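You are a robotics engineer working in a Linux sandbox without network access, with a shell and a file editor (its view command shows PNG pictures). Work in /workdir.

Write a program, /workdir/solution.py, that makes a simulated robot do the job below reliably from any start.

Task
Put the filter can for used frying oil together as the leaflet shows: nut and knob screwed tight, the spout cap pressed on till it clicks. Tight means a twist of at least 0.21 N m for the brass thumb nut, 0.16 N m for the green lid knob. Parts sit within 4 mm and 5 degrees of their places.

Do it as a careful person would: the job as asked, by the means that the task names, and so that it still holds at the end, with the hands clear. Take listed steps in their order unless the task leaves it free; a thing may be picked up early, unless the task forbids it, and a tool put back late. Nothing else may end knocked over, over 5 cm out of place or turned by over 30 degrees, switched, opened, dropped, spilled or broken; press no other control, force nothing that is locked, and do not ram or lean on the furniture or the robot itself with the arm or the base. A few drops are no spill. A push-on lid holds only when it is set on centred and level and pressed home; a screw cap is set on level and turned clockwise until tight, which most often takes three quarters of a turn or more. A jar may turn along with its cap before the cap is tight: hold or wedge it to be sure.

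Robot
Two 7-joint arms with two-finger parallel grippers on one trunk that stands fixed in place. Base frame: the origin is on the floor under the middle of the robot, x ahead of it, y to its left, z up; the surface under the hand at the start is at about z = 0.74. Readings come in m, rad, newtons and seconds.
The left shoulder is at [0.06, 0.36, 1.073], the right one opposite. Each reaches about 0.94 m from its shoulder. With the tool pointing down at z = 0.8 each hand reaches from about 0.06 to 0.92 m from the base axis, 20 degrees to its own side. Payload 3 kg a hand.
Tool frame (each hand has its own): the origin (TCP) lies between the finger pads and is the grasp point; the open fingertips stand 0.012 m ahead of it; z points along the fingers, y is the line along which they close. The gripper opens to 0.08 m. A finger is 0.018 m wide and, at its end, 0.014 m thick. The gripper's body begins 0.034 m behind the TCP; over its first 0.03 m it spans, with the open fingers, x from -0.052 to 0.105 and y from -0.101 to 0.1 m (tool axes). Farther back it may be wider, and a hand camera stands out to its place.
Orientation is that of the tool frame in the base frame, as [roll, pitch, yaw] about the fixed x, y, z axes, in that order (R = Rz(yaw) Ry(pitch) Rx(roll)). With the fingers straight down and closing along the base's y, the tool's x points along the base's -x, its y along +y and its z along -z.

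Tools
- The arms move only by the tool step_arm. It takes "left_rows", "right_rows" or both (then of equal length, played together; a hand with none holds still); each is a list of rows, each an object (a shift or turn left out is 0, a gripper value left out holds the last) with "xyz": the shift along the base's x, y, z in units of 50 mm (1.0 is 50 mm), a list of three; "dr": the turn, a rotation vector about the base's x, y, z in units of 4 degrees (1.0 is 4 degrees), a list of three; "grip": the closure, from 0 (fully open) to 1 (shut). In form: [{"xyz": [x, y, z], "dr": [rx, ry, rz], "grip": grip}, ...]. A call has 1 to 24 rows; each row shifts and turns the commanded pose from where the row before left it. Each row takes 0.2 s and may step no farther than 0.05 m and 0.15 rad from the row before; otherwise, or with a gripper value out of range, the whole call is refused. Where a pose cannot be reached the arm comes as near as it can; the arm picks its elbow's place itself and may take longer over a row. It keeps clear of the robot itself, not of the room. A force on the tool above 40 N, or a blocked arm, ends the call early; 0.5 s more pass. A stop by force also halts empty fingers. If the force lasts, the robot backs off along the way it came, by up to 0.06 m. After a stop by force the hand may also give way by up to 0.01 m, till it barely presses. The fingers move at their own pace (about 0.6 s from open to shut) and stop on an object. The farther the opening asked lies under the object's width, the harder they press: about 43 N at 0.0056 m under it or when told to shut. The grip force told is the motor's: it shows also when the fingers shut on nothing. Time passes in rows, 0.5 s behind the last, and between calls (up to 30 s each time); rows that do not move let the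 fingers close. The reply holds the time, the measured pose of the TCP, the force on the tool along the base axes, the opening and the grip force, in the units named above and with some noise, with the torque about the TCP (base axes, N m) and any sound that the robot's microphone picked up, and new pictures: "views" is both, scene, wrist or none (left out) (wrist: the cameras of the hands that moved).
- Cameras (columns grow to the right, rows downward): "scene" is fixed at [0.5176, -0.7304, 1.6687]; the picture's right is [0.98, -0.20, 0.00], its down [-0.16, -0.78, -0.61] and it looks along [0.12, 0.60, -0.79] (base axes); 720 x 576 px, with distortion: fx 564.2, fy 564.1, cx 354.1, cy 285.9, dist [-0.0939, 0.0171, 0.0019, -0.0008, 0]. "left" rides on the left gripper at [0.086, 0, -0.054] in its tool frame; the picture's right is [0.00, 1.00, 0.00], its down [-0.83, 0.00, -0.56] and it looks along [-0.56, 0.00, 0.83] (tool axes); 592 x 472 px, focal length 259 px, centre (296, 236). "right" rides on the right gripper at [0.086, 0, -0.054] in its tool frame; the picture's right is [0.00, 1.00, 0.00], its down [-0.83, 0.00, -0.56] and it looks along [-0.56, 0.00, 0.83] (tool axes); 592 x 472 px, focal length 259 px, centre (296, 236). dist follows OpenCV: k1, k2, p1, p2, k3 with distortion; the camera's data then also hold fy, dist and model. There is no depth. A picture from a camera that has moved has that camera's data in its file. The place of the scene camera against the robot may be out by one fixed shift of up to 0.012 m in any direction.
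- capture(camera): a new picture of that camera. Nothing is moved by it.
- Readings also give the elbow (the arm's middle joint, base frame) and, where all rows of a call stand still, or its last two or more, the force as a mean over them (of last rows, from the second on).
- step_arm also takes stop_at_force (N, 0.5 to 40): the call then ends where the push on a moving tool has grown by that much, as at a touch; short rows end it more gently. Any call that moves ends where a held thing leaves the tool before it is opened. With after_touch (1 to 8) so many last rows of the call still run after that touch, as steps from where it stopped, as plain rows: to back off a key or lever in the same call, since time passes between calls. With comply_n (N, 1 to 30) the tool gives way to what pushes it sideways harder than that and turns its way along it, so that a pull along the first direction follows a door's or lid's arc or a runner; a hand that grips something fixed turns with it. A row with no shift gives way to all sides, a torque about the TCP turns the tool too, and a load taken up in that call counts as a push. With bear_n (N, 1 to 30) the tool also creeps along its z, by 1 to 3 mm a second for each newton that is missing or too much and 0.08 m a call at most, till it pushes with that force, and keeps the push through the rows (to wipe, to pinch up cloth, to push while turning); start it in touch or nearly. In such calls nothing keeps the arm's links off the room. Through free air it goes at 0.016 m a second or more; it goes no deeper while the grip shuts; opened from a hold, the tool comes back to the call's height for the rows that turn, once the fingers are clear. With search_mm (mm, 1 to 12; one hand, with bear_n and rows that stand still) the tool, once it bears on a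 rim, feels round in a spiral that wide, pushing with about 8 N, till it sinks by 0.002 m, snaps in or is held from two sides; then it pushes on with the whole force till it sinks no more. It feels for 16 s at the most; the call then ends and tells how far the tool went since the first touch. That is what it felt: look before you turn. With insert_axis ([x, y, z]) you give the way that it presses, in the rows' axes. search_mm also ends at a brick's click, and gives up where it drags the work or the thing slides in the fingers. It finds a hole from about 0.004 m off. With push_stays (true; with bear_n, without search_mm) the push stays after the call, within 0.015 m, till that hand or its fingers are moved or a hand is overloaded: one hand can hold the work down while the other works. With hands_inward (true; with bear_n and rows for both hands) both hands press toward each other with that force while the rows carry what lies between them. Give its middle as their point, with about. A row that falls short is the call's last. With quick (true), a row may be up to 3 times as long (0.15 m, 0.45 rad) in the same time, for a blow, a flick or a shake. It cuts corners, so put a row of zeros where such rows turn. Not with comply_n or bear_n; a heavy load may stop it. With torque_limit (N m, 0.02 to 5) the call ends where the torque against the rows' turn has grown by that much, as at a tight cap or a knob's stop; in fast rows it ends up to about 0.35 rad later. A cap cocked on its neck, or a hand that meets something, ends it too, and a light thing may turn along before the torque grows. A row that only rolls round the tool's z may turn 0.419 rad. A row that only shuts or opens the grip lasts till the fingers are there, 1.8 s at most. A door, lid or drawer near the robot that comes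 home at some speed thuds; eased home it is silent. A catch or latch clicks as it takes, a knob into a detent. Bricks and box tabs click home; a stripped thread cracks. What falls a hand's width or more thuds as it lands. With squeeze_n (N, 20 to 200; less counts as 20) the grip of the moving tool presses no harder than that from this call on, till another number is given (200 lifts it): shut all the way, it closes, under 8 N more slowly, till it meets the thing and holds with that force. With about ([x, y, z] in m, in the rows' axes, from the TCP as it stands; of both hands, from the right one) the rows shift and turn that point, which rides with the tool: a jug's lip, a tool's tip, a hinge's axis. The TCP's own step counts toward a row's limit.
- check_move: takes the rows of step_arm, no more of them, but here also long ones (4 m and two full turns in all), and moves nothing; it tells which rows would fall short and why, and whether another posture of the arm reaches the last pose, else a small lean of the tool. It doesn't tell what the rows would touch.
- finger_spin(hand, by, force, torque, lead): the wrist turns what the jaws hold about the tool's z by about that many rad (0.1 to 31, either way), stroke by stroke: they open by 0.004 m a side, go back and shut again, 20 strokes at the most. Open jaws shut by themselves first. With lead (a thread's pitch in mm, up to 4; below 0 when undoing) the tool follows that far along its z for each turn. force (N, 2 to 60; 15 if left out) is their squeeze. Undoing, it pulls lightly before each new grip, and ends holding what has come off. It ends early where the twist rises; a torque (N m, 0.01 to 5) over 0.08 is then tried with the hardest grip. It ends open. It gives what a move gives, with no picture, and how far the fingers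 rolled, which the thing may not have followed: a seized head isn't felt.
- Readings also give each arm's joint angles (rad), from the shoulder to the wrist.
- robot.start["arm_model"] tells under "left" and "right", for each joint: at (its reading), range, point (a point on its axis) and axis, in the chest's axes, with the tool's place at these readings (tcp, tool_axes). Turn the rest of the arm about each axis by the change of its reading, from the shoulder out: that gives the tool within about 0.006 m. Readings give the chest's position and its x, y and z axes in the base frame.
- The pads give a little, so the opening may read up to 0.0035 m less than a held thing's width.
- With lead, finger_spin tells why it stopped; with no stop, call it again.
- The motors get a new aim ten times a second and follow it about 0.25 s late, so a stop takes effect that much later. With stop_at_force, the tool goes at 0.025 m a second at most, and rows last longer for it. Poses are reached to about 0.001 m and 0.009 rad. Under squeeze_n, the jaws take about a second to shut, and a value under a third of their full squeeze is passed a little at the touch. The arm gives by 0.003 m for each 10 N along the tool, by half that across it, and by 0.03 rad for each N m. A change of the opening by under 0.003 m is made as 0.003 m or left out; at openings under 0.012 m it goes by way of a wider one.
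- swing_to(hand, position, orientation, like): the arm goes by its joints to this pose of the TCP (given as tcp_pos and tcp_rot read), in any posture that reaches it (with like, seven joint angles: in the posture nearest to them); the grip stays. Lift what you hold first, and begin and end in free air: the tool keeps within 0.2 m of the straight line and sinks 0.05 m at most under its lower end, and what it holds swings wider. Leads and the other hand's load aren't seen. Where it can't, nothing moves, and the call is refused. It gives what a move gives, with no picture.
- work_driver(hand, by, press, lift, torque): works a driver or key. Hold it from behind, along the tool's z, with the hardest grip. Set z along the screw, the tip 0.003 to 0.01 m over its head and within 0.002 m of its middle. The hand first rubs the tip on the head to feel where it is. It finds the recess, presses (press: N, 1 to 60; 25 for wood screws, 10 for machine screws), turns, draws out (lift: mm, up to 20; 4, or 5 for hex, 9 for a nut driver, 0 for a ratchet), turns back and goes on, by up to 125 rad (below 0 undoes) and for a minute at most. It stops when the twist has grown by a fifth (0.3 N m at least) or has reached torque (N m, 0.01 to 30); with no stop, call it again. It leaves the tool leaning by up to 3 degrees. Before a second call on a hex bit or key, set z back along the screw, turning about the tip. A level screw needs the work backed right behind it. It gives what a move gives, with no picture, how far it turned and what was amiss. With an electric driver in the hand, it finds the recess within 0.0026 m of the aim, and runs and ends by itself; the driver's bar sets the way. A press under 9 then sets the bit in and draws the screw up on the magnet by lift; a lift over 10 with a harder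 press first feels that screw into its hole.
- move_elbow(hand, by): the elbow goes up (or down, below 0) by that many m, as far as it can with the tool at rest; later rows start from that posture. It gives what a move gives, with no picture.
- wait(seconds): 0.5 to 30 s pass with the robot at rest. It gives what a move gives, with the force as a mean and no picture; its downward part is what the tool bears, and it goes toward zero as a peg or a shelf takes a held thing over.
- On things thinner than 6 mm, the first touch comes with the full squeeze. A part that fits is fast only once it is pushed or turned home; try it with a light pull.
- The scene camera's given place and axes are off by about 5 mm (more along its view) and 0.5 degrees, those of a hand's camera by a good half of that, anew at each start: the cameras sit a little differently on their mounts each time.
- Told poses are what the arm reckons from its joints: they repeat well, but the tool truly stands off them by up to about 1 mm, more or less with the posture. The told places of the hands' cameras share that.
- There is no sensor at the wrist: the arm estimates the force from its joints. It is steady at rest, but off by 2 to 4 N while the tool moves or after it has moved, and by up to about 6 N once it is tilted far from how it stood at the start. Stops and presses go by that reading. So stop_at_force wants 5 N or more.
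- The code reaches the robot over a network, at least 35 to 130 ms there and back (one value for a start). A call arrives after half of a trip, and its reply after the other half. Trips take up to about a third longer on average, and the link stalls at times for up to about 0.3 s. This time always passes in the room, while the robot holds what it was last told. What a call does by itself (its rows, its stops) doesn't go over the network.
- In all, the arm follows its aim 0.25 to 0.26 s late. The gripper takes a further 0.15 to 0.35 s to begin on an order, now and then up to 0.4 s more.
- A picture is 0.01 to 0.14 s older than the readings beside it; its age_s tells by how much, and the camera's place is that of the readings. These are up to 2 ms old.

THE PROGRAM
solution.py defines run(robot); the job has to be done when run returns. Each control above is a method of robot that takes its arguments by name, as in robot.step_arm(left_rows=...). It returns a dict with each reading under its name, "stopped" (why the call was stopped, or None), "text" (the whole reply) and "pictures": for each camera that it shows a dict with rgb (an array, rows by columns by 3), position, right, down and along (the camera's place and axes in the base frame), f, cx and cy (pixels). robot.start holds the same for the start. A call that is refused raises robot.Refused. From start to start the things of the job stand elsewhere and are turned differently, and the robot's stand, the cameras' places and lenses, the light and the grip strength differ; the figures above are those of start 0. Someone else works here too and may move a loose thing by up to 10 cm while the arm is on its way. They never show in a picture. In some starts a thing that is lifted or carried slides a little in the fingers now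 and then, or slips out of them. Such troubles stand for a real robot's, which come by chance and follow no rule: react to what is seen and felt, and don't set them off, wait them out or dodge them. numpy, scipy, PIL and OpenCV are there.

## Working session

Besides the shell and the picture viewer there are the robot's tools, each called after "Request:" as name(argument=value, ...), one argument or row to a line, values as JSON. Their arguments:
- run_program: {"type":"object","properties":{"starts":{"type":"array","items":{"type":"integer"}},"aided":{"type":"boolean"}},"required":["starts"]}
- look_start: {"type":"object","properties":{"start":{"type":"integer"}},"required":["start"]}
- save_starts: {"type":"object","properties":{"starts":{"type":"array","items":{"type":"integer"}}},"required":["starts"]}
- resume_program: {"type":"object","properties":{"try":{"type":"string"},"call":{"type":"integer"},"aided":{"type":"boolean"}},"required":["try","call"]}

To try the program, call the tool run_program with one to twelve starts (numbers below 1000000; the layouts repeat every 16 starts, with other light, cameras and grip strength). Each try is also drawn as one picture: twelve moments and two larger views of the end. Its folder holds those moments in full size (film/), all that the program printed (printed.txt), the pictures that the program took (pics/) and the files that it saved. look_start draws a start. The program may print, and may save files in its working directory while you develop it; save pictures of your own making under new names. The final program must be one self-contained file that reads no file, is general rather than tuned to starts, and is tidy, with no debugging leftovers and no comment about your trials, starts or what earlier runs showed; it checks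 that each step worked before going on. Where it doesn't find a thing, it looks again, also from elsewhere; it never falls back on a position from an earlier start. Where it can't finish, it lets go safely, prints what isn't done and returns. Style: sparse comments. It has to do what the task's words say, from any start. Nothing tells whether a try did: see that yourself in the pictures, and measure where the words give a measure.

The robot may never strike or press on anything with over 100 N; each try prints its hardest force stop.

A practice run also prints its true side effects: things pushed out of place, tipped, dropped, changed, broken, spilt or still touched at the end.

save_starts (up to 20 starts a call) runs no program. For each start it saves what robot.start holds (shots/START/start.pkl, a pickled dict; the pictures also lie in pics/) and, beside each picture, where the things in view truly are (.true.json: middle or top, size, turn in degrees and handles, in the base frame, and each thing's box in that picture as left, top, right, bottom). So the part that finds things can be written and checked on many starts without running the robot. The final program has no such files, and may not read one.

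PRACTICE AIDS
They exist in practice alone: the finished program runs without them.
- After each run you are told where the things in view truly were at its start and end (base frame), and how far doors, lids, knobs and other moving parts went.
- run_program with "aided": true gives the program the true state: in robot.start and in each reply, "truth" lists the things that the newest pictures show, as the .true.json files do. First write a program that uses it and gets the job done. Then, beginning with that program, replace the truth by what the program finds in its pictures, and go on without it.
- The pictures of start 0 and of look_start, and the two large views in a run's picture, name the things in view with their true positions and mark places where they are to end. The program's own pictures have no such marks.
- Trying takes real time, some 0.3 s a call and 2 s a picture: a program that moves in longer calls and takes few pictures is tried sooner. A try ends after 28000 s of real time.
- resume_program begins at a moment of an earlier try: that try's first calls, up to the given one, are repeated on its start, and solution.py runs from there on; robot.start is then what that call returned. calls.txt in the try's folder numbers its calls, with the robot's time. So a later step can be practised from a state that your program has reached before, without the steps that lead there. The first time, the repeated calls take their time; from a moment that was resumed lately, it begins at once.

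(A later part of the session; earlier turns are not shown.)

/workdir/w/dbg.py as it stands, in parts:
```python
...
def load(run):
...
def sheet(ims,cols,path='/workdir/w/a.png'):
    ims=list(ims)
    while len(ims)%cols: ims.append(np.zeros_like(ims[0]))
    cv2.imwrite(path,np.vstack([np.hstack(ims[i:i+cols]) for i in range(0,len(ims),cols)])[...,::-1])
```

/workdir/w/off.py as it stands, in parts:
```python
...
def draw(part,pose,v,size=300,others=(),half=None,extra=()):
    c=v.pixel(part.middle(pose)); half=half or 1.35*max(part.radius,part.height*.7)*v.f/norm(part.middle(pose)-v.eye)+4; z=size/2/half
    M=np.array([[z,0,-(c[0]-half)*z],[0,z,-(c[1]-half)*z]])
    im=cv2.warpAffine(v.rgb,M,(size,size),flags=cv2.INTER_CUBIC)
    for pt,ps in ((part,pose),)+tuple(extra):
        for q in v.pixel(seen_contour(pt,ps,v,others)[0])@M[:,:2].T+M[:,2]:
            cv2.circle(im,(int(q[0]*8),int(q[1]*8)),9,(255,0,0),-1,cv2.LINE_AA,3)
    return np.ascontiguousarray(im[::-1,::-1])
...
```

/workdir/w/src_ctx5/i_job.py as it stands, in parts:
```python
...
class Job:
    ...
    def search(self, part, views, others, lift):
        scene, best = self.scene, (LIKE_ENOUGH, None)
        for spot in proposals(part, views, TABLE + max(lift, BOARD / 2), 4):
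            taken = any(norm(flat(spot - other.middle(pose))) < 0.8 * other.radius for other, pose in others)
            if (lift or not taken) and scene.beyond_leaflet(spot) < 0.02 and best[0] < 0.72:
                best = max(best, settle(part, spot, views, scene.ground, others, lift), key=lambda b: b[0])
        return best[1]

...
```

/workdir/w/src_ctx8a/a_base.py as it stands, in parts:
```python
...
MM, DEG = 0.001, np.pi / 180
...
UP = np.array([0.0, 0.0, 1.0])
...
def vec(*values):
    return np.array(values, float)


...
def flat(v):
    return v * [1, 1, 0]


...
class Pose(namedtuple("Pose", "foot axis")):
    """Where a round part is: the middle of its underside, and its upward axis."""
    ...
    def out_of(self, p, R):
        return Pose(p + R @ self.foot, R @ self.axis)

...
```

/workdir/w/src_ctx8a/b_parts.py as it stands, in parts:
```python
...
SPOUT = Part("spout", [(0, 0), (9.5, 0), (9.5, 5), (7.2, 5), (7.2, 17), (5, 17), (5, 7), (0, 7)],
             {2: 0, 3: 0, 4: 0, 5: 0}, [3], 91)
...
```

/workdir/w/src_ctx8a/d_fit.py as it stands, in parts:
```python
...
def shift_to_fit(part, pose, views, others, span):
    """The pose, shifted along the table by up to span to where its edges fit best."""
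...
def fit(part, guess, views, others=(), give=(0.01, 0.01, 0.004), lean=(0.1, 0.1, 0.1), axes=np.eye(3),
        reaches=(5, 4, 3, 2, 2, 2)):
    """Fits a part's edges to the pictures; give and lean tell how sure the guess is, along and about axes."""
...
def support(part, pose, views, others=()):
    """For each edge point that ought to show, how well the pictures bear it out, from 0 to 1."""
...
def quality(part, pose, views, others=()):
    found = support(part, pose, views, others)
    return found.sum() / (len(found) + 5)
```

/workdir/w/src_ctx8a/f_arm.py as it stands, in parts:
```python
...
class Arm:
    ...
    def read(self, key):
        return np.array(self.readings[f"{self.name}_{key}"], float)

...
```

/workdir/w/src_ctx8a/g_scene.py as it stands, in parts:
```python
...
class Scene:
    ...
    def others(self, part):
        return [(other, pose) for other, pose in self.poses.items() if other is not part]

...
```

```bash
cd /workdir && ls shots | head -30; python - <<'E'
import json,glob
for s in (0,1,2,15):
    f=glob.glob(f'/workdir/shots/{s}/**/*scene*.true.json',recursive=True)
    if not f: continue
    d=json.load(open(f[0]))
    d=d if isinstance(d,list) else d.get('things',d)
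    for t in d: print(s,{k:v for k,v in t.items() if k not in('box',)})
E
```

```text
0
1
10
11
12
13
14
15
16
17
18
19
2
20
21
22
23
24
25
26
27
28
29
3
30
31
32
33
34
35
0 {'name': 'cream oil can', 'centre': [0.743, -0.071, 0.795], 'size': [0.232, 0.12, 0.11], 'yaw': -77.0, 'tilt': 0, 'foot_top_z': [0.74, 0.85]}
0 {'name': 'filter bowl', 'centre': [0.904, 0.17, 0.788], 'size': [0.133, 0.133, 0.08], 'yaw': -109.0, 'tilt': 0, 'foot_top_z': [0.748, 0.828]}
0 {'name': 'filter cartridge', 'centre': [0.54, -0.184, 0.754], 'size': [0.058, 0.058, 0.028], 'yaw': -167.0, 'tilt': 0, 'foot_top_z': [0.74, 0.768]}
0 {'name': 'mesh sieve', 'centre': [0.819, -0.338, 0.761], 'size': [0.14, 0.14, 0.027], 'yaw': 89.0, 'tilt': 0, 'foot_top_z': [0.748, 0.775]}
0 {'name': 'oil can lid', 'centre': [0.594, 0.2, 0.764], 'size': [0.136, 0.136, 0.037], 'yaw': 18.0, 'tilt': 6, 'foot_top_z': [0.736, 0.792]}
0 {'name': 'brass thumb nut', 'centre': [0.621, -0.39, 0.757], 'size': [0.03, 0.03, 0.018], 'yaw': 89.0, 'tilt': 0, 'foot_top_z': [0.748, 0.766]}
0 {'name': 'green lid knob', 'centre': [0.489, -0.324, 0.755], 'size': [0.032, 0.032, 0.03], 'yaw': 9.0, 'tilt': 0, 'foot_top_z': [0.74, 0.77]}
0 {'name': 'spout cap', 'centre': [0.883, -0.121, 0.749], 'size': [0.022, 0.022, 0.018], 'yaw': 72.0, 'tilt': 0, 'foot_top_z': [0.74, 0.758]}
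0 {'name': 'purple drying board', 'centre': [0.741, -0.337, 0.744], 'size': [0.2, 0.3, 0.008], 'yaw': -91.0, 'tilt': 0, 'foot_top_z': [0.74, 0.748]}
0 {'name': 'green drying board', 'centre': [0.76, 0.162, 0.744], 'size': [0.17, 0.3, 0.008], 'yaw': -90.0, 'tilt': 0, 'foot_top_z': [0.74, 0.748]}
1 {'name': 'cream oil can', 'centre': [0.664, 0.018, 0.795], 'size': [0.232, 0.12, 0.11], 'yaw': -87.0, 'tilt': 0, 'foot_top_z': [0.74, 0.85]}
1 {'name': 'filter bowl', 'centre': [0.754, 0.272, 0.788], 'size': [0.133, 0.133, 0.08], 'yaw': 95.0, 'tilt': 0, 'foot_top_z': [0.748, 0.828]}
1 {'name': 'filter cartridge', 'centre': [0.486, -0.157, 0.759], 'size': [0.058, 0.058, 0.028], 'yaw': 34.0, 'tilt': 10, 'foot_top_z': [0.738, 0.779]}
1 {'name': 'mesh sieve', 'centre': [0.731, -0.246, 0.761], 'size': [0.14, 0.14, 0.027], 'yaw': 87.0, 'tilt': 0, 'foot_top_z': [0.748, 0.775]}
1 {'name': 'oil can lid', 'centre': [0.459, 0.267, 0.764], 'size': [0.136, 0.136, 0.037], 'yaw': -162.0, 'tilt': 6, 'foot_top_z': [0.737, 0.792]}
1 {'name': 'brass thumb nut', 'centre': [0.531, -0.291, 0.757], 'size': [0.03, 0.03, 0.018], 'yaw': 87.0, 'tilt': 0, 'foot_top_z': [0.748, 0.766]}
1 {'name': 'green lid knob', 'centre': [0.622, -0.242, 0.763], 'size': [0.032, 0.032, 0.03], 'yaw': -51.0, 'tilt': 0, 'foot_top_z': [0.748, 0.778]}
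1 {'name': 'spout cap', 'centre': [0.792, -0.019, 0.749], 'size': [0.022, 0.022, 0.018], 'yaw': 157.0, 'tilt': 0, 'foot_top_z': [0.74, 0.758]}
1 {'name': 'green drying board', 'centre': [0.63, 0.268, 0.744], 'size': [0.17, 0.3, 0.008], 'yaw': -95.0, 'tilt': 0, 'foot_top_z': [0.74, 0.748]}
1 {'name': 'purple drying board', 'centre': [0.653, -0.242, 0.744], 'size': [0.2, 0.3, 0.008], 'yaw': -93.0, 'tilt': 0, 'foot_top_z': [0.74, 0.748]}
2 {'name': 'cream oil can', 'centre': [0.669, -0.076, 0.795], 'size': [0.232, 0.12, 0.11], 'yaw': -85.0, 'tilt': 0, 'foot_top_z': [0.74, 0.85]}
2 {'name': 'filter bowl', 'centre': [0.759, 0.202, 0.788], 'size': [0.133, 0.133, 0.08], 'yaw': -112.0, 'tilt': 0, 'foot_top_z': [0.748, 0.828]}
2 {'name': 'filter cartridge', 'centre': [0.439, -0.206, 0.754], 'size': [0.058, 0.058, 0.028], 'yaw': 158.0, 'tilt': 0, 'foot_top_z': [0.74, 0.768]}
2 {'name': 'mesh sieve', 'centre': [0.716, -0.453, 0.76], 'size': [0.14, 0.14, 0.027], 'yaw': -121.0, 'tilt': 7, 'foot_top_z': [0.735, 0.785]}
2 {'name': 'oil can lid', 'centre': [0.531, 0.16, 0.766], 'size': [0.136, 0.136, 0.037], 'yaw': -167.0, 'tilt': 0, 'foot_top_z': [0.748, 0.785]}
2 {'name': 'brass thumb nut', 'centre': [0.527, -0.391, 0.757], 'size': [0.03, 0.03, 0.018], 'yaw': 89.0, 'tilt': 0, 'foot_top_z': [0.748, 0.766]}
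2 {'name': 'green lid knob', 'centre': [0.5, -0.461, 0.755], 'size': [0.032, 0.032, 0.03], 'yaw': -8.0, 'tilt': 76, 'foot_top_z': [0.73, 0.78]}
2 {'name': 'spout cap', 'centre': [0.565, -0.226, 0.751], 'size': [0.022, 0.022, 0.018], 'yaw': -9.0, 'tilt': 89, 'foot_top_z': [0.735, 0.766]}
2 {'name': 'green drying board', 'centre': [0.674, 0.154, 0.744], 'size': [0.17, 0.3, 0.008], 'yaw': -89.0, 'tilt': 0, 'foot_top_z': [0.74, 0.748]}
2 {'name': 'purple drying board', 'centre': [0.649, -0.339, 0.744], 'size': [0.2, 0.3, 0.008], 'yaw': -91.0, 'tilt': 0, 'foot_top_z': [0.74, 0.748]}
15 {'name': 'cream oil can', 'centre': [0.646, 0.143, 0.795], 'size': [0.232, 0.12, 0.11], 'yaw': -93.0, 'tilt': 0, 'foot_top_z': [0.74, 0.85]}
15 {'name': 'filter bowl', 'centre': [0.825, 0.199, 0.78], 'size': [0.133, 0.133, 0.08], 'yaw': 152.0, 'tilt': 0, 'foot_top_z': [0.74, 0.82]}
15 {'name': 'filter cartridge', 'centre': [0.418, -0.264, 0.754], 'size': [0.058, 0.058, 0.028], 'yaw': -162.0, 'tilt': 0, 'foot_top_z': [0.74, 0.768]}
15 {'name': 'mesh sieve', 'centre': [0.643, -0.095, 0.761], 'size': [0.14, 0.14, 0.027], 'yaw': 3.0, 'tilt': 0, 'foot_top_z': [0.748, 0.775]}
15 {'name': 'oil can lid', 'centre': [0.711, 0.44, 0.766], 'size': [0.136, 0.136, 0.037], 'yaw': -141.0, 'tilt': 0, 'foot_top_z': [0.748, 0.785]}
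15 {'name': 'brass thumb nut', 'centre': [0.535, -0.183, 0.757], 'size': [0.03, 0.03, 0.018], 'yaw': 90.0, 'tilt': 0, 'foot_top_z': [0.748, 0.766]}
15 {'name': 'green lid knob', 'centre': [0.742, -0.248, 0.755], 'size': [0.032, 0.032, 0.03], 'yaw': -147.0, 'tilt': 78, 'foot_top_z': [0.73, 0.78]}
15 {'name': 'spout cap', 'centre': [0.362, -0.036, 0.749], 'size': [0.022, 0.022, 0.018], 'yaw': -74.0, 'tilt': 0, 'foot_top_z': [0.74, 0.758]}
15 {'name': 'purple drying board', 'centre': [0.655, -0.128, 0.744], 'size': [0.2, 0.3, 0.008], 'yaw': -90.0, 'tilt': 0, 'foot_top_z': [0.74, 0.748]}
15 {'name': 'green drying board', 'centre': [0.671, 0.39, 0.744], 'size': [0.17, 0.3, 0.008], 'yaw': -88.0, 'tilt': 0, 'foot_top_z': [0.74, 0.748]}
15 {'name': 'filter can leaflet', 'centre': [0.929, -0.15, 0.873], 'size': [0.42, 0.193, 0.265], 'yaw': -89.0, 'tilt': 0, 'foot_top_z': [0.74, 1.005]}
```

```bash
cd /workdir && grep -n "cap" runs/038_start47/dbg.txt | tail -40 | cut -c1-230
```

```text
5:[36 c20 v6 r114]    0.6 can err [-0.   1.1  0. ] tilt 0.0/0 | sieve err [-0.4  0.4  0.3] tilt 0.0/0 | lid err [-0.5  0.3 -0.1] tilt 1.7/0 | bowl err [-1.1 -0.3 -0. ] tilt 0.0/0 | cartridge err [-0.7 -0.6  0. ] tilt 0.0/0 | knob 
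50:[329 c161 v35 r375]    0.62 sieve err [-0.4  0.3  0.4] tilt 0.0/0 | lid err [-0.5  0.2  0. ] tilt 1.7/0 | bowl err [ 1.  -0.8  0. ] tilt 0.0/0 | knob err [-0.1 -0.5 -0.7] tilt 76.5/78 | cap err [ 0.6  0.9 -0. ] tilt 0.0/0 | nut
129:[1058 c486 v76 r1088]   MOVED cap [0.362, -0.036, 0.749] -> [0.271, -0.029, 0.749] tilt 0 yaw -74.0 -80.0
130:[1058 c486 v77 r1089] !! Lost the cap is not where it was ['pick', 'measure_loose', 'check_seen', '__init__'] op 31.1
140:[1216 c546 v95 r1271] !! Lost the cap is not to be seen ['persist', 'survey', '__init__'] op 31.1
150:[1385 c606 v113 r1411] !! Lost the cap is not to be seen ['persist', 'survey', '__init__'] op 31.1
160:[1566 c666 v131 r1563] !! Lost the cap is not to be seen ['persist', 'survey', '__init__'] op 31.1
169:[1744 c725 v149 r1724] !! Lost the cap is not to be seen ['persist', 'survey', '__init__'] op 31.1
180:[1927 c786 v167 r1865] !! Lost the cap is not to be seen ['persist', 'survey', '__init__'] op 31.1
189:[2104 c845 v185 r2024] !! Lost the cap is not to be seen ['persist', 'survey', '__init__'] op 31.1
192:[2172 c865 v191 r2066]    0.53 lid err [0.  0.4 0.5] tilt 0.0/0 | cap err [ 689.4 -491.    44.3] tilt 57.4/0
195:[2220 c884 v197 r2129]    0.53 lid err [0.2 0.3 0.5] tilt 0.0/0 | cap err [ 689.4 -491.    44.3] tilt 57.4/0
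199:[2291 c906 v203 r2217]    0.01 lid err [-0.   0.2  0.5] tilt 0.0/0 | cap err [ 689.4 -491.    44.3] tilt 57.4/0
203:[2291 c906 v203 r2227] !! Lost neither hand can take the cap ['plan', 'make_room', '__init__'] op 31.1
206:[2360 c926 v209 r2270]    0.46 lid err [-0.2  1.   0.5] tilt 0.0/0 | cap err [ 689.4 -491.    44.3] tilt 57.4/0
209:[2407 c945 v215 r2310]    0.46 lid err [0.2 0.3 0.5] tilt 0.0/0 | cap err [ 689.4 -491.    44.3] tilt 57.4/0
212:[2465 c966 v221 r2396]    0.33 lid err [-0.   0.3  0.5] tilt 0.0/0 | cap err [ 689.4 -491.    44.3] tilt 57.4/0
216:[2465 c966 v221 r2407] !! Lost neither hand can take the cap ['plan', 'make_room', '__init__'] op 31.1
219:[2533 c986 v227 r2448]    0.47 lid err [-0.2  1.1  0.5] tilt 0.0/0 | cap err [ 689.4 -491.    44.3] tilt 57.4/0
222:[2581 c1005 v233 r2494]    0.47 lid err [0.2 0.5 0.5] tilt 0.0/0 | cap err [ 689.4 -491.    44.3] tilt 57.4/0
225:[2644 c1026 v239 r2568]    0.33 lid err [-0.1  0.4  0.5] tilt 0.0/0 | cap err [ 689.4 -491.    44.3] tilt 57.4/0
229:[2644 c1026 v239 r2576] !! Lost neither hand can take the cap ['plan', 'make_room', '__init__'] op 31.1
232:[2713 c1046 v245 r2621]    0.01 lid err [0.2 1.1 0.5] tilt 0.0/0 | cap err [ 689.4 -491.    44.3] tilt 57.4/0
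234:[2760 c1064 v251 r2672]    0.01 lid err [0.3 0.4 0.5] tilt 0.0/0 | cap err [ 689.4 -491.    44.3] tilt 57.4/0
238:[2828 c1086 v257 r2755]    0.31 lid err [0.1 0.3 0.5] tilt 0.0/0 | cap err [ 689.4 -491.    44.3] tilt 57.4/0
242:[2828 c1086 v257 r2766] !! Lost neither hand can take the cap ['plan', 'make_room', '__init__'] op 31.1
245:[2896 c1106 v263 r2802]    0.01 lid err [0.2 0.4 0.5] tilt 0.0/0 | cap err [ 689.4 -491.    44.3] tilt 57.4/0
248:[2941 c1125 v269 r2853]    0.01 lid err [0.2 0.2 0.5] tilt 0.0/0 | cap err [ 689.4 -491.    44.3] tilt 57.4/0
251:[3005 c1146 v275 r2911]    0.32 lid err [0.1 0.2 0.5] tilt 0.0/0 | cap err [ 689.4 -491.    44.3] tilt 57.4/0
255:[3005 c1146 v275 r2919] !! Lost neither hand can take the cap ['plan', 'make_room', '__init__'] op 31.1
256:[3039 c1147 v275 r2932] END bowl [ 1.9 -1.3 -0. ] 0 | cartridge [ 1.9 -1.3 -0. ] 0 | nut [ 1.9 -1.3 -0. ] 0 | sieve [ 2.9 -2.3 -0.5] 0 | lid [ 2.9 -3.3 -0.5] 0 | knob [ 2.9 -3.3  0. ] 0 | cap [-384.4 -277.5  -96. ] 0 cpu 1055 
```

```bash
cd /workdir && for s in 39 42 43; do echo == $s; grep -n -B9 -A7 "spout is not" runs/038_start$s/dbg.txt | cut -c1-220; done; grep -n -B8 -A10 "stops short" runs/038_start46/dbg.txt | cut -c1-220
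```

```text
== 39
92-[818 c413 v57 r863]   strokes L8@947.8 L8@948.3 L8@948.0 L16@947.8 L16@946.6*12 s16@946.1*9
93-[818 c413 v57 r863] CHECK_FITTED LEFT KNOB
94-[828 c417 v59 r869]   level lid [729.7   9.6 896.4] err [-0.3  0.2  0.9] tilt 1.2/0 q [0.67, 0.77]
95-[828 c417 v59 r870]   spout 87 87.0
96-[828 c417 v59 r870]   FITTED knob [ 2.9 -2.3  0. ] 0
97-[828 c417 v59 r870] PICK CAP
98-[828 c417 v59 r873]   plan left lean -20 cost 2.2
99-[841 c422 v61 r881]   level lid [729.4  10.3 895.8] err [-0.6  1.2  0.3] tilt 0.2/0 q [0.77, 0.69]
100-[841 c422 v61 r881]   spout 93 87.0
101:[841 c422 v61 r882] !! Lost the spout is not where it was ['measure_mate', 'measure_level', 'check_seen', '__init__'] op 30.7
102-[841 c422 v61 r882] SURVEY CAP
103-[874 c441 v67 r921]   spout 84 87.0
104-[874 c441 v67 r941]    0.88 lid err [-0.5  0.9  0.5] tilt 0.0/0 | cap err [-0.1  0.1  0. ] tilt 0.0/0
105-[874 c441 v67 r941] PICK CAP
106-[874 c441 v67 r943]   plan left lean -20 cost 2.2
107-[904 c447 v69 r958]   level lid [729.4  10.3 895.7] err [-0.7  1.2  0.2] tilt 0.3/0 q [0.71, 0.66]
108-[904 c447 v69 r958]   spout 93 87.0
== 42
116-[971 c459 v72 r967]   level spout [654.9 138.7 830.8] at [654.9 138.7 839.3] tilt 0.1 q [0.65, 0.46]
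117-[988 c466 v74 r979]   loose err [-0.4 -0.6  0. ] tilt 0.0/0 q [0.81, 0.77]
118-[988 c466 v74 r980]   plan left lean -25 cost 2.6
119-[999 c470 v75 r988]   loose err [-0.4 -0.6  0. ] tilt 0.0/0 q [0.8, 0.78, 0.82]
120-[1014 c483 v77 r999]   load hold [ 2.6 -0.   6.4] -24.7 seen [ 4.2 -0.   5.4] -25.0 true [ 3.  -0.2  6.2] tilt 0.1/0 q 0.73 op 21.1 F 22.4
121-[1014 c483 v77 r999] PUT_IN LEFT
122-[1018 c484 v77 r1003] TAKE_HANDLE RIGHT
123-[1040 c498 v77 r1025]   clasp 13.9
124-[1041 c499 v78 r1028]   load hold [ 2.6 -0.   6.4] -24.7 seen [ 4.2 -0.   5.4] -25.0 true [2.3 0.5 6.9] tilt 0.3/0 q 0.56 op 21.1 F 22.5
125:[1041 c499 v78 r1029] !! Lost the spout is not where it was ['measure_mate', 'measure_level', 'check_seen', '__init__'] op 21.1
126-[1044 c501 v78 r1033] SURVEY CAP
127-[1086 c519 v84 r1083]   spout 88 90.0
128-[1086 c519 v84 r1083]    1 lid err [ 1.  -0.1  0.5] tilt 0.0/0
129-[1096 c520 v84 r1091] PUT_IN LEFT
130-[1106 c522 v84 r1100] TAKE_HANDLE RIGHT
131-[1129 c536 v84 r1122]   clasp 14.2
132-[1130 c537 v85 r1124]   load hold [ 2.6 -0.   6.4] -24.7 seen [ 4.2 -0.   5.4] -25.0 true [ 2.2 -0.2  7. ] tilt 0.4/0 q 0.3 op 20.9 F 21.8
== 43
128-[1103 c532 v83 r1120]   strokes L8@949.0 L8@949.0 L8@948.8 L16@948.1*6 s16@948.1 L16@946.1 L16@946.9*6
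129-[1103 c532 v83 r1120] CHECK_FITTED LEFT KNOB
130-[1112 c536 v85 r1126]   level lid [649.8 -71.9 894.4] err [-0.2  0.1 -1.1] tilt 0.0/0 q [0.78, 0.77]
131-[1112 c536 v85 r1126]   spout 94 90.0
132-[1112 c536 v85 r1126]   FITTED knob [-0.  -3.3  0. ] 0
133-[1112 c536 v85 r1126] PICK CAP
134-[1112 c536 v85 r1127]   plan left lean -20 cost 4.5
135-[1124 c541 v87 r1134]   level lid [649.4 -71.9 894.7] err [-0.6  0.1 -0.8] tilt 0.2/0 q [0.79, 0.74]
136-[1124 c541 v87 r1135]   spout 99 90.0
137:[1124 c541 v87 r1135] !! Lost the spout is not where it was ['measure_mate', 'measure_level', 'check_seen', '__init__'] op 30.9
138-[1124 c541 v87 r1135] SURVEY CAP
139-[1158 c560 v93 r1168]   spout 90 90.0
140-[1158 c560 v93 r1174]    0.9 lid err [-0.7  0.6  0.5] tilt 0.0/0 | cap err [-0.5 -0.2  0. ] tilt 0.0/0
141-[1158 c560 v93 r1174] PICK CAP
142-[1158 c560 v93 r1175]   plan left lean -20 cost 4.5
143-[1188 c566 v95 r1190]   level lid [649.6 -71.5 894.6] err [-0.3  0.5 -0.9] tilt 0.2/0 q [0.74, 0.73]
144-[1188 c566 v95 r1190]   spout 96 90.0
7-[36 c20 v6 r97]   plan left lean 0 cost 0.0
8-[71 c26 v8 r120]   loose err [ 0.9 -0.4  0.1] tilt 0.1/0 q [0.85, 0.85]
9-[71 c26 v8 r120]   plan left lean 0 cost 0.0
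10-[79 c30 v9 r126]   loose err [ 0.9 -0.6 -0. ] tilt 0.1/0 q [0.85, 0.83, 0.81]
11-[93 c42 v11 r139]   load hold [ 0.8 64.3 30.9] -0.2 seen [ 0.8 64.3 30.9] -0.2 true [ 1.4 64.8 29.9] tilt 1.1/1 q 0.69 op 3.2 F 29.2
12-[93 c42 v11 r139] PUT_IN LEFT
13-[99 c44 v12 r146]   load hold [ 0.9 64.3 30.7] -0.2 seen [ 0.9 64.3 30.7] -0.2 true [ 1.2 64.8 30.6] tilt 0.2/0 q 0.69 op 3.2 F 29.4
14-[99 c44 v12 r146]   level can [680.8 -35.8 740.3] err [-0.2  0.3  0.3] tilt 0.1/0 q [0.79]
15:[113 c55 v12 r159] !! Trouble the bowl stops short of its place ['put_in', 'let_in', 'lower'] op 2.4
16-[113 c55 v12 r159] PUT_IN LEFT
17-[132 c62 v15 r183]   load hold [ 0.9 64.3 30.7] -0.2 seen [ 0.9 64.3 30.7] -0.2 true [ 1.9 61.1 52.5] tilt 0.3/4 q 0.12 op 2.8 F 29.2
18-[132 c62 v15 r183] PUT_DOWN LEFT
19-[141 c64 v15 r193] SET_DOWN LEFT
20-[149 c68 v15 r199] PICK BOWL
21-[149 c68 v15 r199]   plan left lean 0 cost 0.0
22-[158 c73 v17 r208]   loose err [ 0.3 -0.2  0.1] tilt 0.0/0 q [0.82, 0.75]
23-[158 c73 v17 r208]   plan left lean 0 cost 0.0
24-[165 c77 v18 r213]   loose err [ 0.2 -0.4  0.1] tilt 0.0/0 q [0.8, 0.75, 0.66]
25-[179 c89 v20 r228]   load hold [ -0.5 -64.3  30.7] -0.1 seen [ -0.5 -64.3  30.7] -0.1 true [ -0.3 -65.   30.4] tilt 0.8/1 q 0.68 op 3.2 F 28.9
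```

```bash
cd /workdir && sed -n 112,142p runs/038_start42/dbg.txt | cut -c1-200; cd w; cat > a1.py <<'E'
from dbg import *
V,d=load('038_start42')
ims=[]
for i in (70,71,77,84):
    v=V[i]; sc=v.scene; t=v.e['truth'].get('can'); print(i,v.e['hand'],t and (t['centre'],t['yaw']))
    g=Pose(vec(.6549,.1387,.8308),UP)
    ps=fit(SPOUT,shift_to_fit(SPOUT,g,[v],sc.others(SPOUT),.01),[v],sc.others(SPOUT),give=(.005,.005,.0007),lean=(.005,)*3)
    print(ps.foot*1000,quality(SPOUT,ps,[v],sc.others(SPOUT)),len(support(SPOUT,g,[v],sc.others(SPOUT))),support(SPOUT,g,[v],sc.others(SPOUT)).mean())
    ims.append(draw(SPOUT,g,v,400,sc.others(SPOUT),half=50))
sheet(ims,4)
E
python a1.py
```

```text
[960 c454 v70 r957] PICK CAP
[960 c454 v70 r958]   plan left lean -25 cost 2.6
[971 c459 v72 r966]   level lid [654.8  35.2 895.5] err [-0.1  0.   0. ] tilt 0.5/0 q [0.76, 0.75]
[971 c459 v72 r966]   spout 94 88.0
[971 c459 v72 r967]   level spout [654.9 138.7 830.8] at [654.9 138.7 839.3] tilt 0.1 q [0.65, 0.46]
[988 c466 v74 r979]   loose err [-0.4 -0.6  0. ] tilt 0.0/0 q [0.81, 0.77]
[988 c466 v74 r980]   plan left lean -25 cost 2.6
[999 c470 v75 r988]   loose err [-0.4 -0.6  0. ] tilt 0.0/0 q [0.8, 0.78, 0.82]
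[1014 c483 v77 r999]   load hold [ 2.6 -0.   6.4] -24.7 seen [ 4.2 -0.   5.4] -25.0 true [ 3.  -0.2  6.2] tilt 0.1/0 q 0.73 op 21.1 F 22.4
[1014 c483 v77 r999] PUT_IN LEFT
[1018 c484 v77 r1003] TAKE_HANDLE RIGHT
[1040 c498 v77 r1025]   clasp 13.9
[1041 c499 v78 r1028]   load hold [ 2.6 -0.   6.4] -24.7 seen [ 4.2 -0.   5.4] -25.0 true [2.3 0.5 6.9] tilt 0.3/0 q 0.56 op 21.1 F 22.5
[1041 c499 v78 r1029] !! Lost the spout is not where it was ['measure_mate', 'measure_level', 'check_seen', '__init__'] op 21.1
[1044 c501 v78 r1033] SURVEY CAP
[1086 c519 v84 r1083]   spout 88 90.0
[1086 c519 v84 r1083]    1 lid err [ 1.  -0.1  0.5] tilt 0.0/0
[1096 c520 v84 r1091] PUT_IN LEFT
[1106 c522 v84 r1100] TAKE_HANDLE RIGHT
[1129 c536 v84 r1122]   clasp 14.2
[1130 c537 v85 r1124]   load hold [ 2.6 -0.   6.4] -24.7 seen [ 4.2 -0.   5.4] -25.0 true [ 2.2 -0.2  7. ] tilt 0.4/0 q 0.3 op 20.9 F 21.8
[1130 c537 v85 r1124]   level spout [653.5 139.4 830.5] at [653.5 139.4 839. ] tilt 0.1 q [0.49]
[1139 c544 v85 r1144]   lowered to [0.6 1.3 1.2] F [-0.4  2.5  1.8]
[1144 c548 v85 r1155]   >> heard: snap
[1145 c549 v85 r1158]   pressed [654.2 141.2 852.1] [-1.7  3.  10.8] [-0.4 -0.6  0.6]
[1156 c554 v85 r1168] CHECK_FITTED LEFT CAP
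[1165 c558 v87 r1174]   FITTED cap [ 1.  -0.8 -0. ] 0
[1165 c558 v87 r1174] CENTRE_LID KNOB
[1165 c558 v87 r1174]   plan left lean 0 cost 1.1
[1177 c563 v89 r1181]   level lid [657.   35.1 895.4] err [-0.   0.1 -0.1] tilt 0.0/0 q [0.76, 0.78]
[1177 c563 v89 r1182]   level can [654.2  35.1 741.2] err [0.1 1.  1.2] tilt 0.1/0 q [0.85, 0.77]
70 left ([0.652, 0.033, 0.795], -92.0)
[654.94 138.73 830.28] 0.660194870343359 55 0.7126712592644989
71 left ([0.652, 0.033, 0.795], -92.0)
[656.37 140.15 830.72] 0.5692769981856727 49 0.4976680914106351
77 left ([0.654, 0.034, 0.795], -89.0)
[652.94 139.32 830.42] 0.45822737124424306 98 0.27896589171206526
84 left ([0.654, 0.034, 0.795], -90.0)
[653.47 139.24 830.36] 0.49713475933928375 99 0.2748381789734479
```

View /workdir/w/a.png

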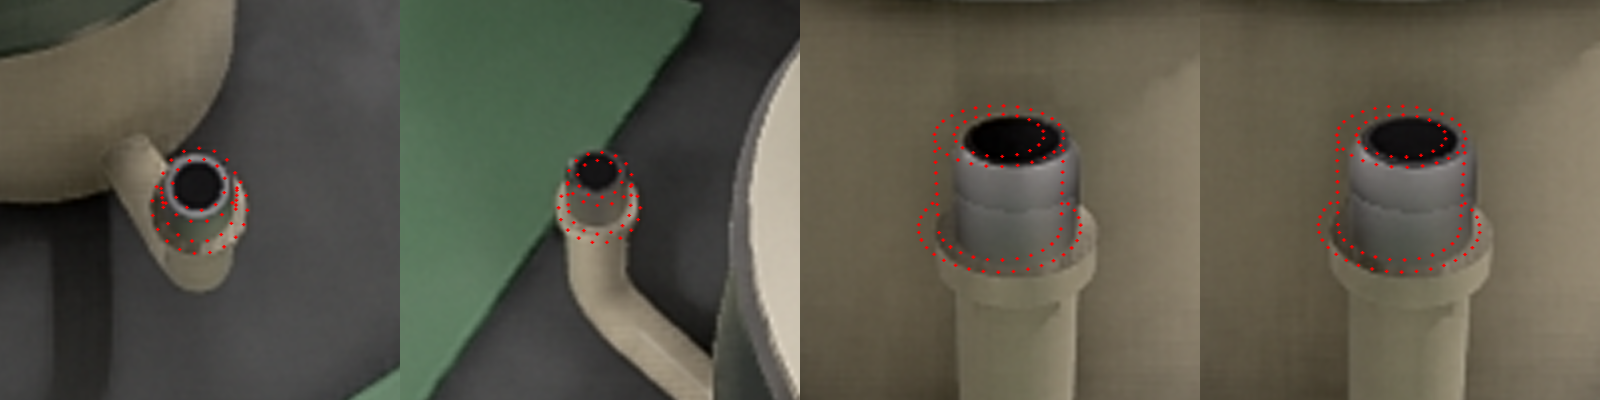

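```bash
cd /workdir/w; cat > a2.py <<'E'
from dbg import *
import re
def lvl(guess,views,others,z=.7):
    ps=shift_to_fit(SPOUT,guess,views,others,.01)
    return fit(SPOUT,ps,views,others,give=(.005,.005,z*MM),lean=(.005,)*3)
for f in sorted(glob.glob('/workdir/runs/03[128]_start*/dbg.txt')):
    run=f.split('/')[-2]; txt=open(f).read().splitlines()
    k=[i for i,l in enumerate(txt) if ' pressed ' in l]
    if not k: continue
    try: V,d=load(run)
    except Exception as e: print(run,e); continue
    l=txt[k[-1]]; vi=int(re.search(r' v(\d+)',l).group(1))-1
    P=np.array([float(x) for x in re.search(r'pressed \[([^\]]*)\]',l).group(1).split()])/1000
    v=V[vi]; sc=v.scene; others=sc.others(SPOUT)
    true=v.load.hold.out_of(P,v.tool[1]).foot
    sp=[int(re.search(r' v(\d+)',x).group(1)) for x in txt[:k[-1]] if 'level spout' in x]
    g=Pose(flat(true)+.831*UP,UP)
    early=[V[sp[0]-2],V[sp[0]-1]]
    e=lvl(g,early,others); j=lvl(g,early+[v],others); s=lvl(g,[v],others); s2=lvl(Pose(flat(true)+e.foot[2]*UP,UP),[v],others,.2); s3=lvl(g,[v],others,.1)
    print(run,'early',(e.foot-g.foot)*1000,'joint',(j.foot-g.foot)*1000,'single',(s.foot-g.foot)*1000,'s2',(s2.foot-g.foot)*1000,'s3',(s3.foot-g.foot)*1000,round(support(SPOUT,s,[v],others).mean(),2))
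E
python a2.py
```

```text
031_start16 early [-1.18 -0.99  0.4 ] joint [-0.49 -0.89 -0.27] single [-0.37 -1.03 -0.37] s2 [-0.37 -0.19  0.26] s3 [-0.37 -0.57 -0.02] 0.57
031_start17 early [-0.43 -0.7   0.43] joint [-0.45 -0.6  -0.39] single [-0.83 -1.63 -1.19] s2 [-0.32  0.08  0.19] s3 [-0.4  -0.2  -0.06] 0.51
031_start18 early [-1.   -0.26  0.14] joint [-0.64 -0.23 -0.22] single [-0.59 -0.74 -0.54] s2 [-0.54  0.03  0.02] s3 [-0.55 -0.05 -0.03] 0.48
031_start19 early [-1.15 -1.72 -0.68] joint [-0.97 -1.63 -1.16] single [-0.91 -1.24 -0.88] s2 [-0.91 -1.1  -0.76] s3 [-0.92 -0.11 -0.05] 0.48
031_start21 early [ 0.23  5.13 -0.01] joint [-0.32 -1.33 -0.52] single [-0.31 -1.31 -0.51] s2 [-0.29 -0.58 -0.12] s3 [-0.28 -0.42 -0.03] 0.45
031_start23 early [-0.85 -0.75 -0.25] joint [-0.63 -0.63 -0.57] single [-0.59 -0.88 -0.76] s2 [-0.57 -0.37 -0.37] s3 [-0.55  0.1  -0.05] 0.49
031_start26 early [-1.17 -0.89  0.22] joint [-0.72 -0.82 -0.12] single [-0.62 -1.31 -0.39] s2 [-0.59 -0.47  0.11] s3 [-0.6  -0.71 -0.02] 0.46
031_start29 early [-1.03 -0.89  0.49] joint [-0.47 -0.27 -1.03] single [-0.24 -0.17 -0.96] s2 [-0.17  1.58  0.26] s3 [-0.18  1.1  -0.05] 0.45
031_start31 early [-0.82 -0.96  0.04] joint [-0.19 -1.01 -0.78] single [-0.14 -0.7  -0.56] s2 [-0.12 -0.1  -0.09] s3 [-0.13 -0.03 -0.04] 0.51
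032_start24 early [ 1.05 -0.15  0.23] joint [-0.84  0.6  -0.1 ] single [-0.51 -0.75 -1.02] s2 [-0.86  0.57 -0.04] s3 [-0.86  0.55 -0.07] 0.56
032_start25 early [ 1.59 -0.65  0.91] joint [ 0.18 -1.06 -0.39] single [ 0.04 -1.47 -0.74] s2 [0.15 0.17 0.67] s3 [ 0.12 -0.61 -0.04] 0.53
032_start28 early [ 1.82 -0.3  -0.15] joint [-0.24 -0.99 -0.27] single [-0.21 -1.47 -0.54] s2 [-0.29 -0.95 -0.2 ] s3 [-0.34 -0.64 -0.03] 0.52
032_start32 early [ 1.01 -0.22  0.03] joint [-0.01 -0.16 -0.25] single [-0.09 -0.65 -0.55] s2 [-0.08  0.01 -0.11] s3 [-0.07  0.13 -0.04] 0.52
038_start33 early [ 2.55 -1.15  0.54] joint [-0.52 -0.59 -0.25] single [-0.64 -0.87 -0.47] s2 [-0.55  0.3   0.43] s3 [-0.6  -0.3  -0.02] 0.53
038_start34 early [-0.67  2.48 -0.03] joint [0.18 0.26 0.04] single [ 0.35 -0.37 -0.47] s2 [ 0.24  0.03 -0.1 ] s3 [ 0.2   0.13 -0.02] 0.54
038_start35 early [ 1.68 -0.39  0.66] joint [-0.63 -0.57 -0.14] single [-0.69 -0.43 -0.1 ] s2 [-0.66  0.5   0.52] s3 [-0.68 -0.31 -0.01] 0.56
038_start36 early [1.63 0.18 0.3 ] joint [-0.28 -0.28 -0.39] single [-0.3  -0.26 -0.43] s2 [-0.28  0.53  0.18] s3 [-0.29  0.25 -0.02] 0.5
038_start37 early [ 0.04 -0.11  0.22] joint [-0.31 -0.45 -0.3 ] single [-0.4  -1.25 -0.82] s2 [-0.34  0.03  0.03] s3 [-0.35 -0.08 -0.04] 0.49
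038_start38 early [ 0.34 -0.37  0.79] joint [-0.24 -0.83 -0.35] single [-0.38 -1.22 -0.58] s2 [-0.74  0.69  0.6 ] s3 [-0.54 -0.34 -0.02] 0.56
038_start39 early [ 0.7  -0.29  0.42] joint [-0.4  -0.27 -0.41] single [-0.59 -0.57 -0.72] s2 [-0.53  0.68  0.28] s3 [-0.56  0.28 -0.03] 0.43
038_start42 early [ 1.39 -1.2   0.77] joint [-0.69 -1.31 -0.48] single [-0.73 -1.5  -0.61] s2 [-0.63  0.18  0.5 ] s3 [-0.67 -0.65 -0.04] 0.52
038_start43 early [ 0.52 -0.2  -0.13] joint [ 0.15 -0.31 -0.45] single [ 0.01 -0.63 -0.7 ] s2 [ 0.01 -0.06 -0.25] s3 [ 0.01  0.22 -0.03] 0.52
038_start45 early [-0.   -0.52  0.32] joint [ 0.23 -0.69 -0.61] single [ 0.36 -0.69 -0.62] s2 [0.41 0.46 0.19] s3 [ 0.39  0.15 -0.03] 0.53
038_start46 early [-0.98  1.03  0.93] joint [ 0.07  0.33 -0.7 ] single [ 0.06 -0.14 -0.97] s2 [0.7  1.99 0.63] s3 [ 0.41  1.08 -0.06] 0.51
```

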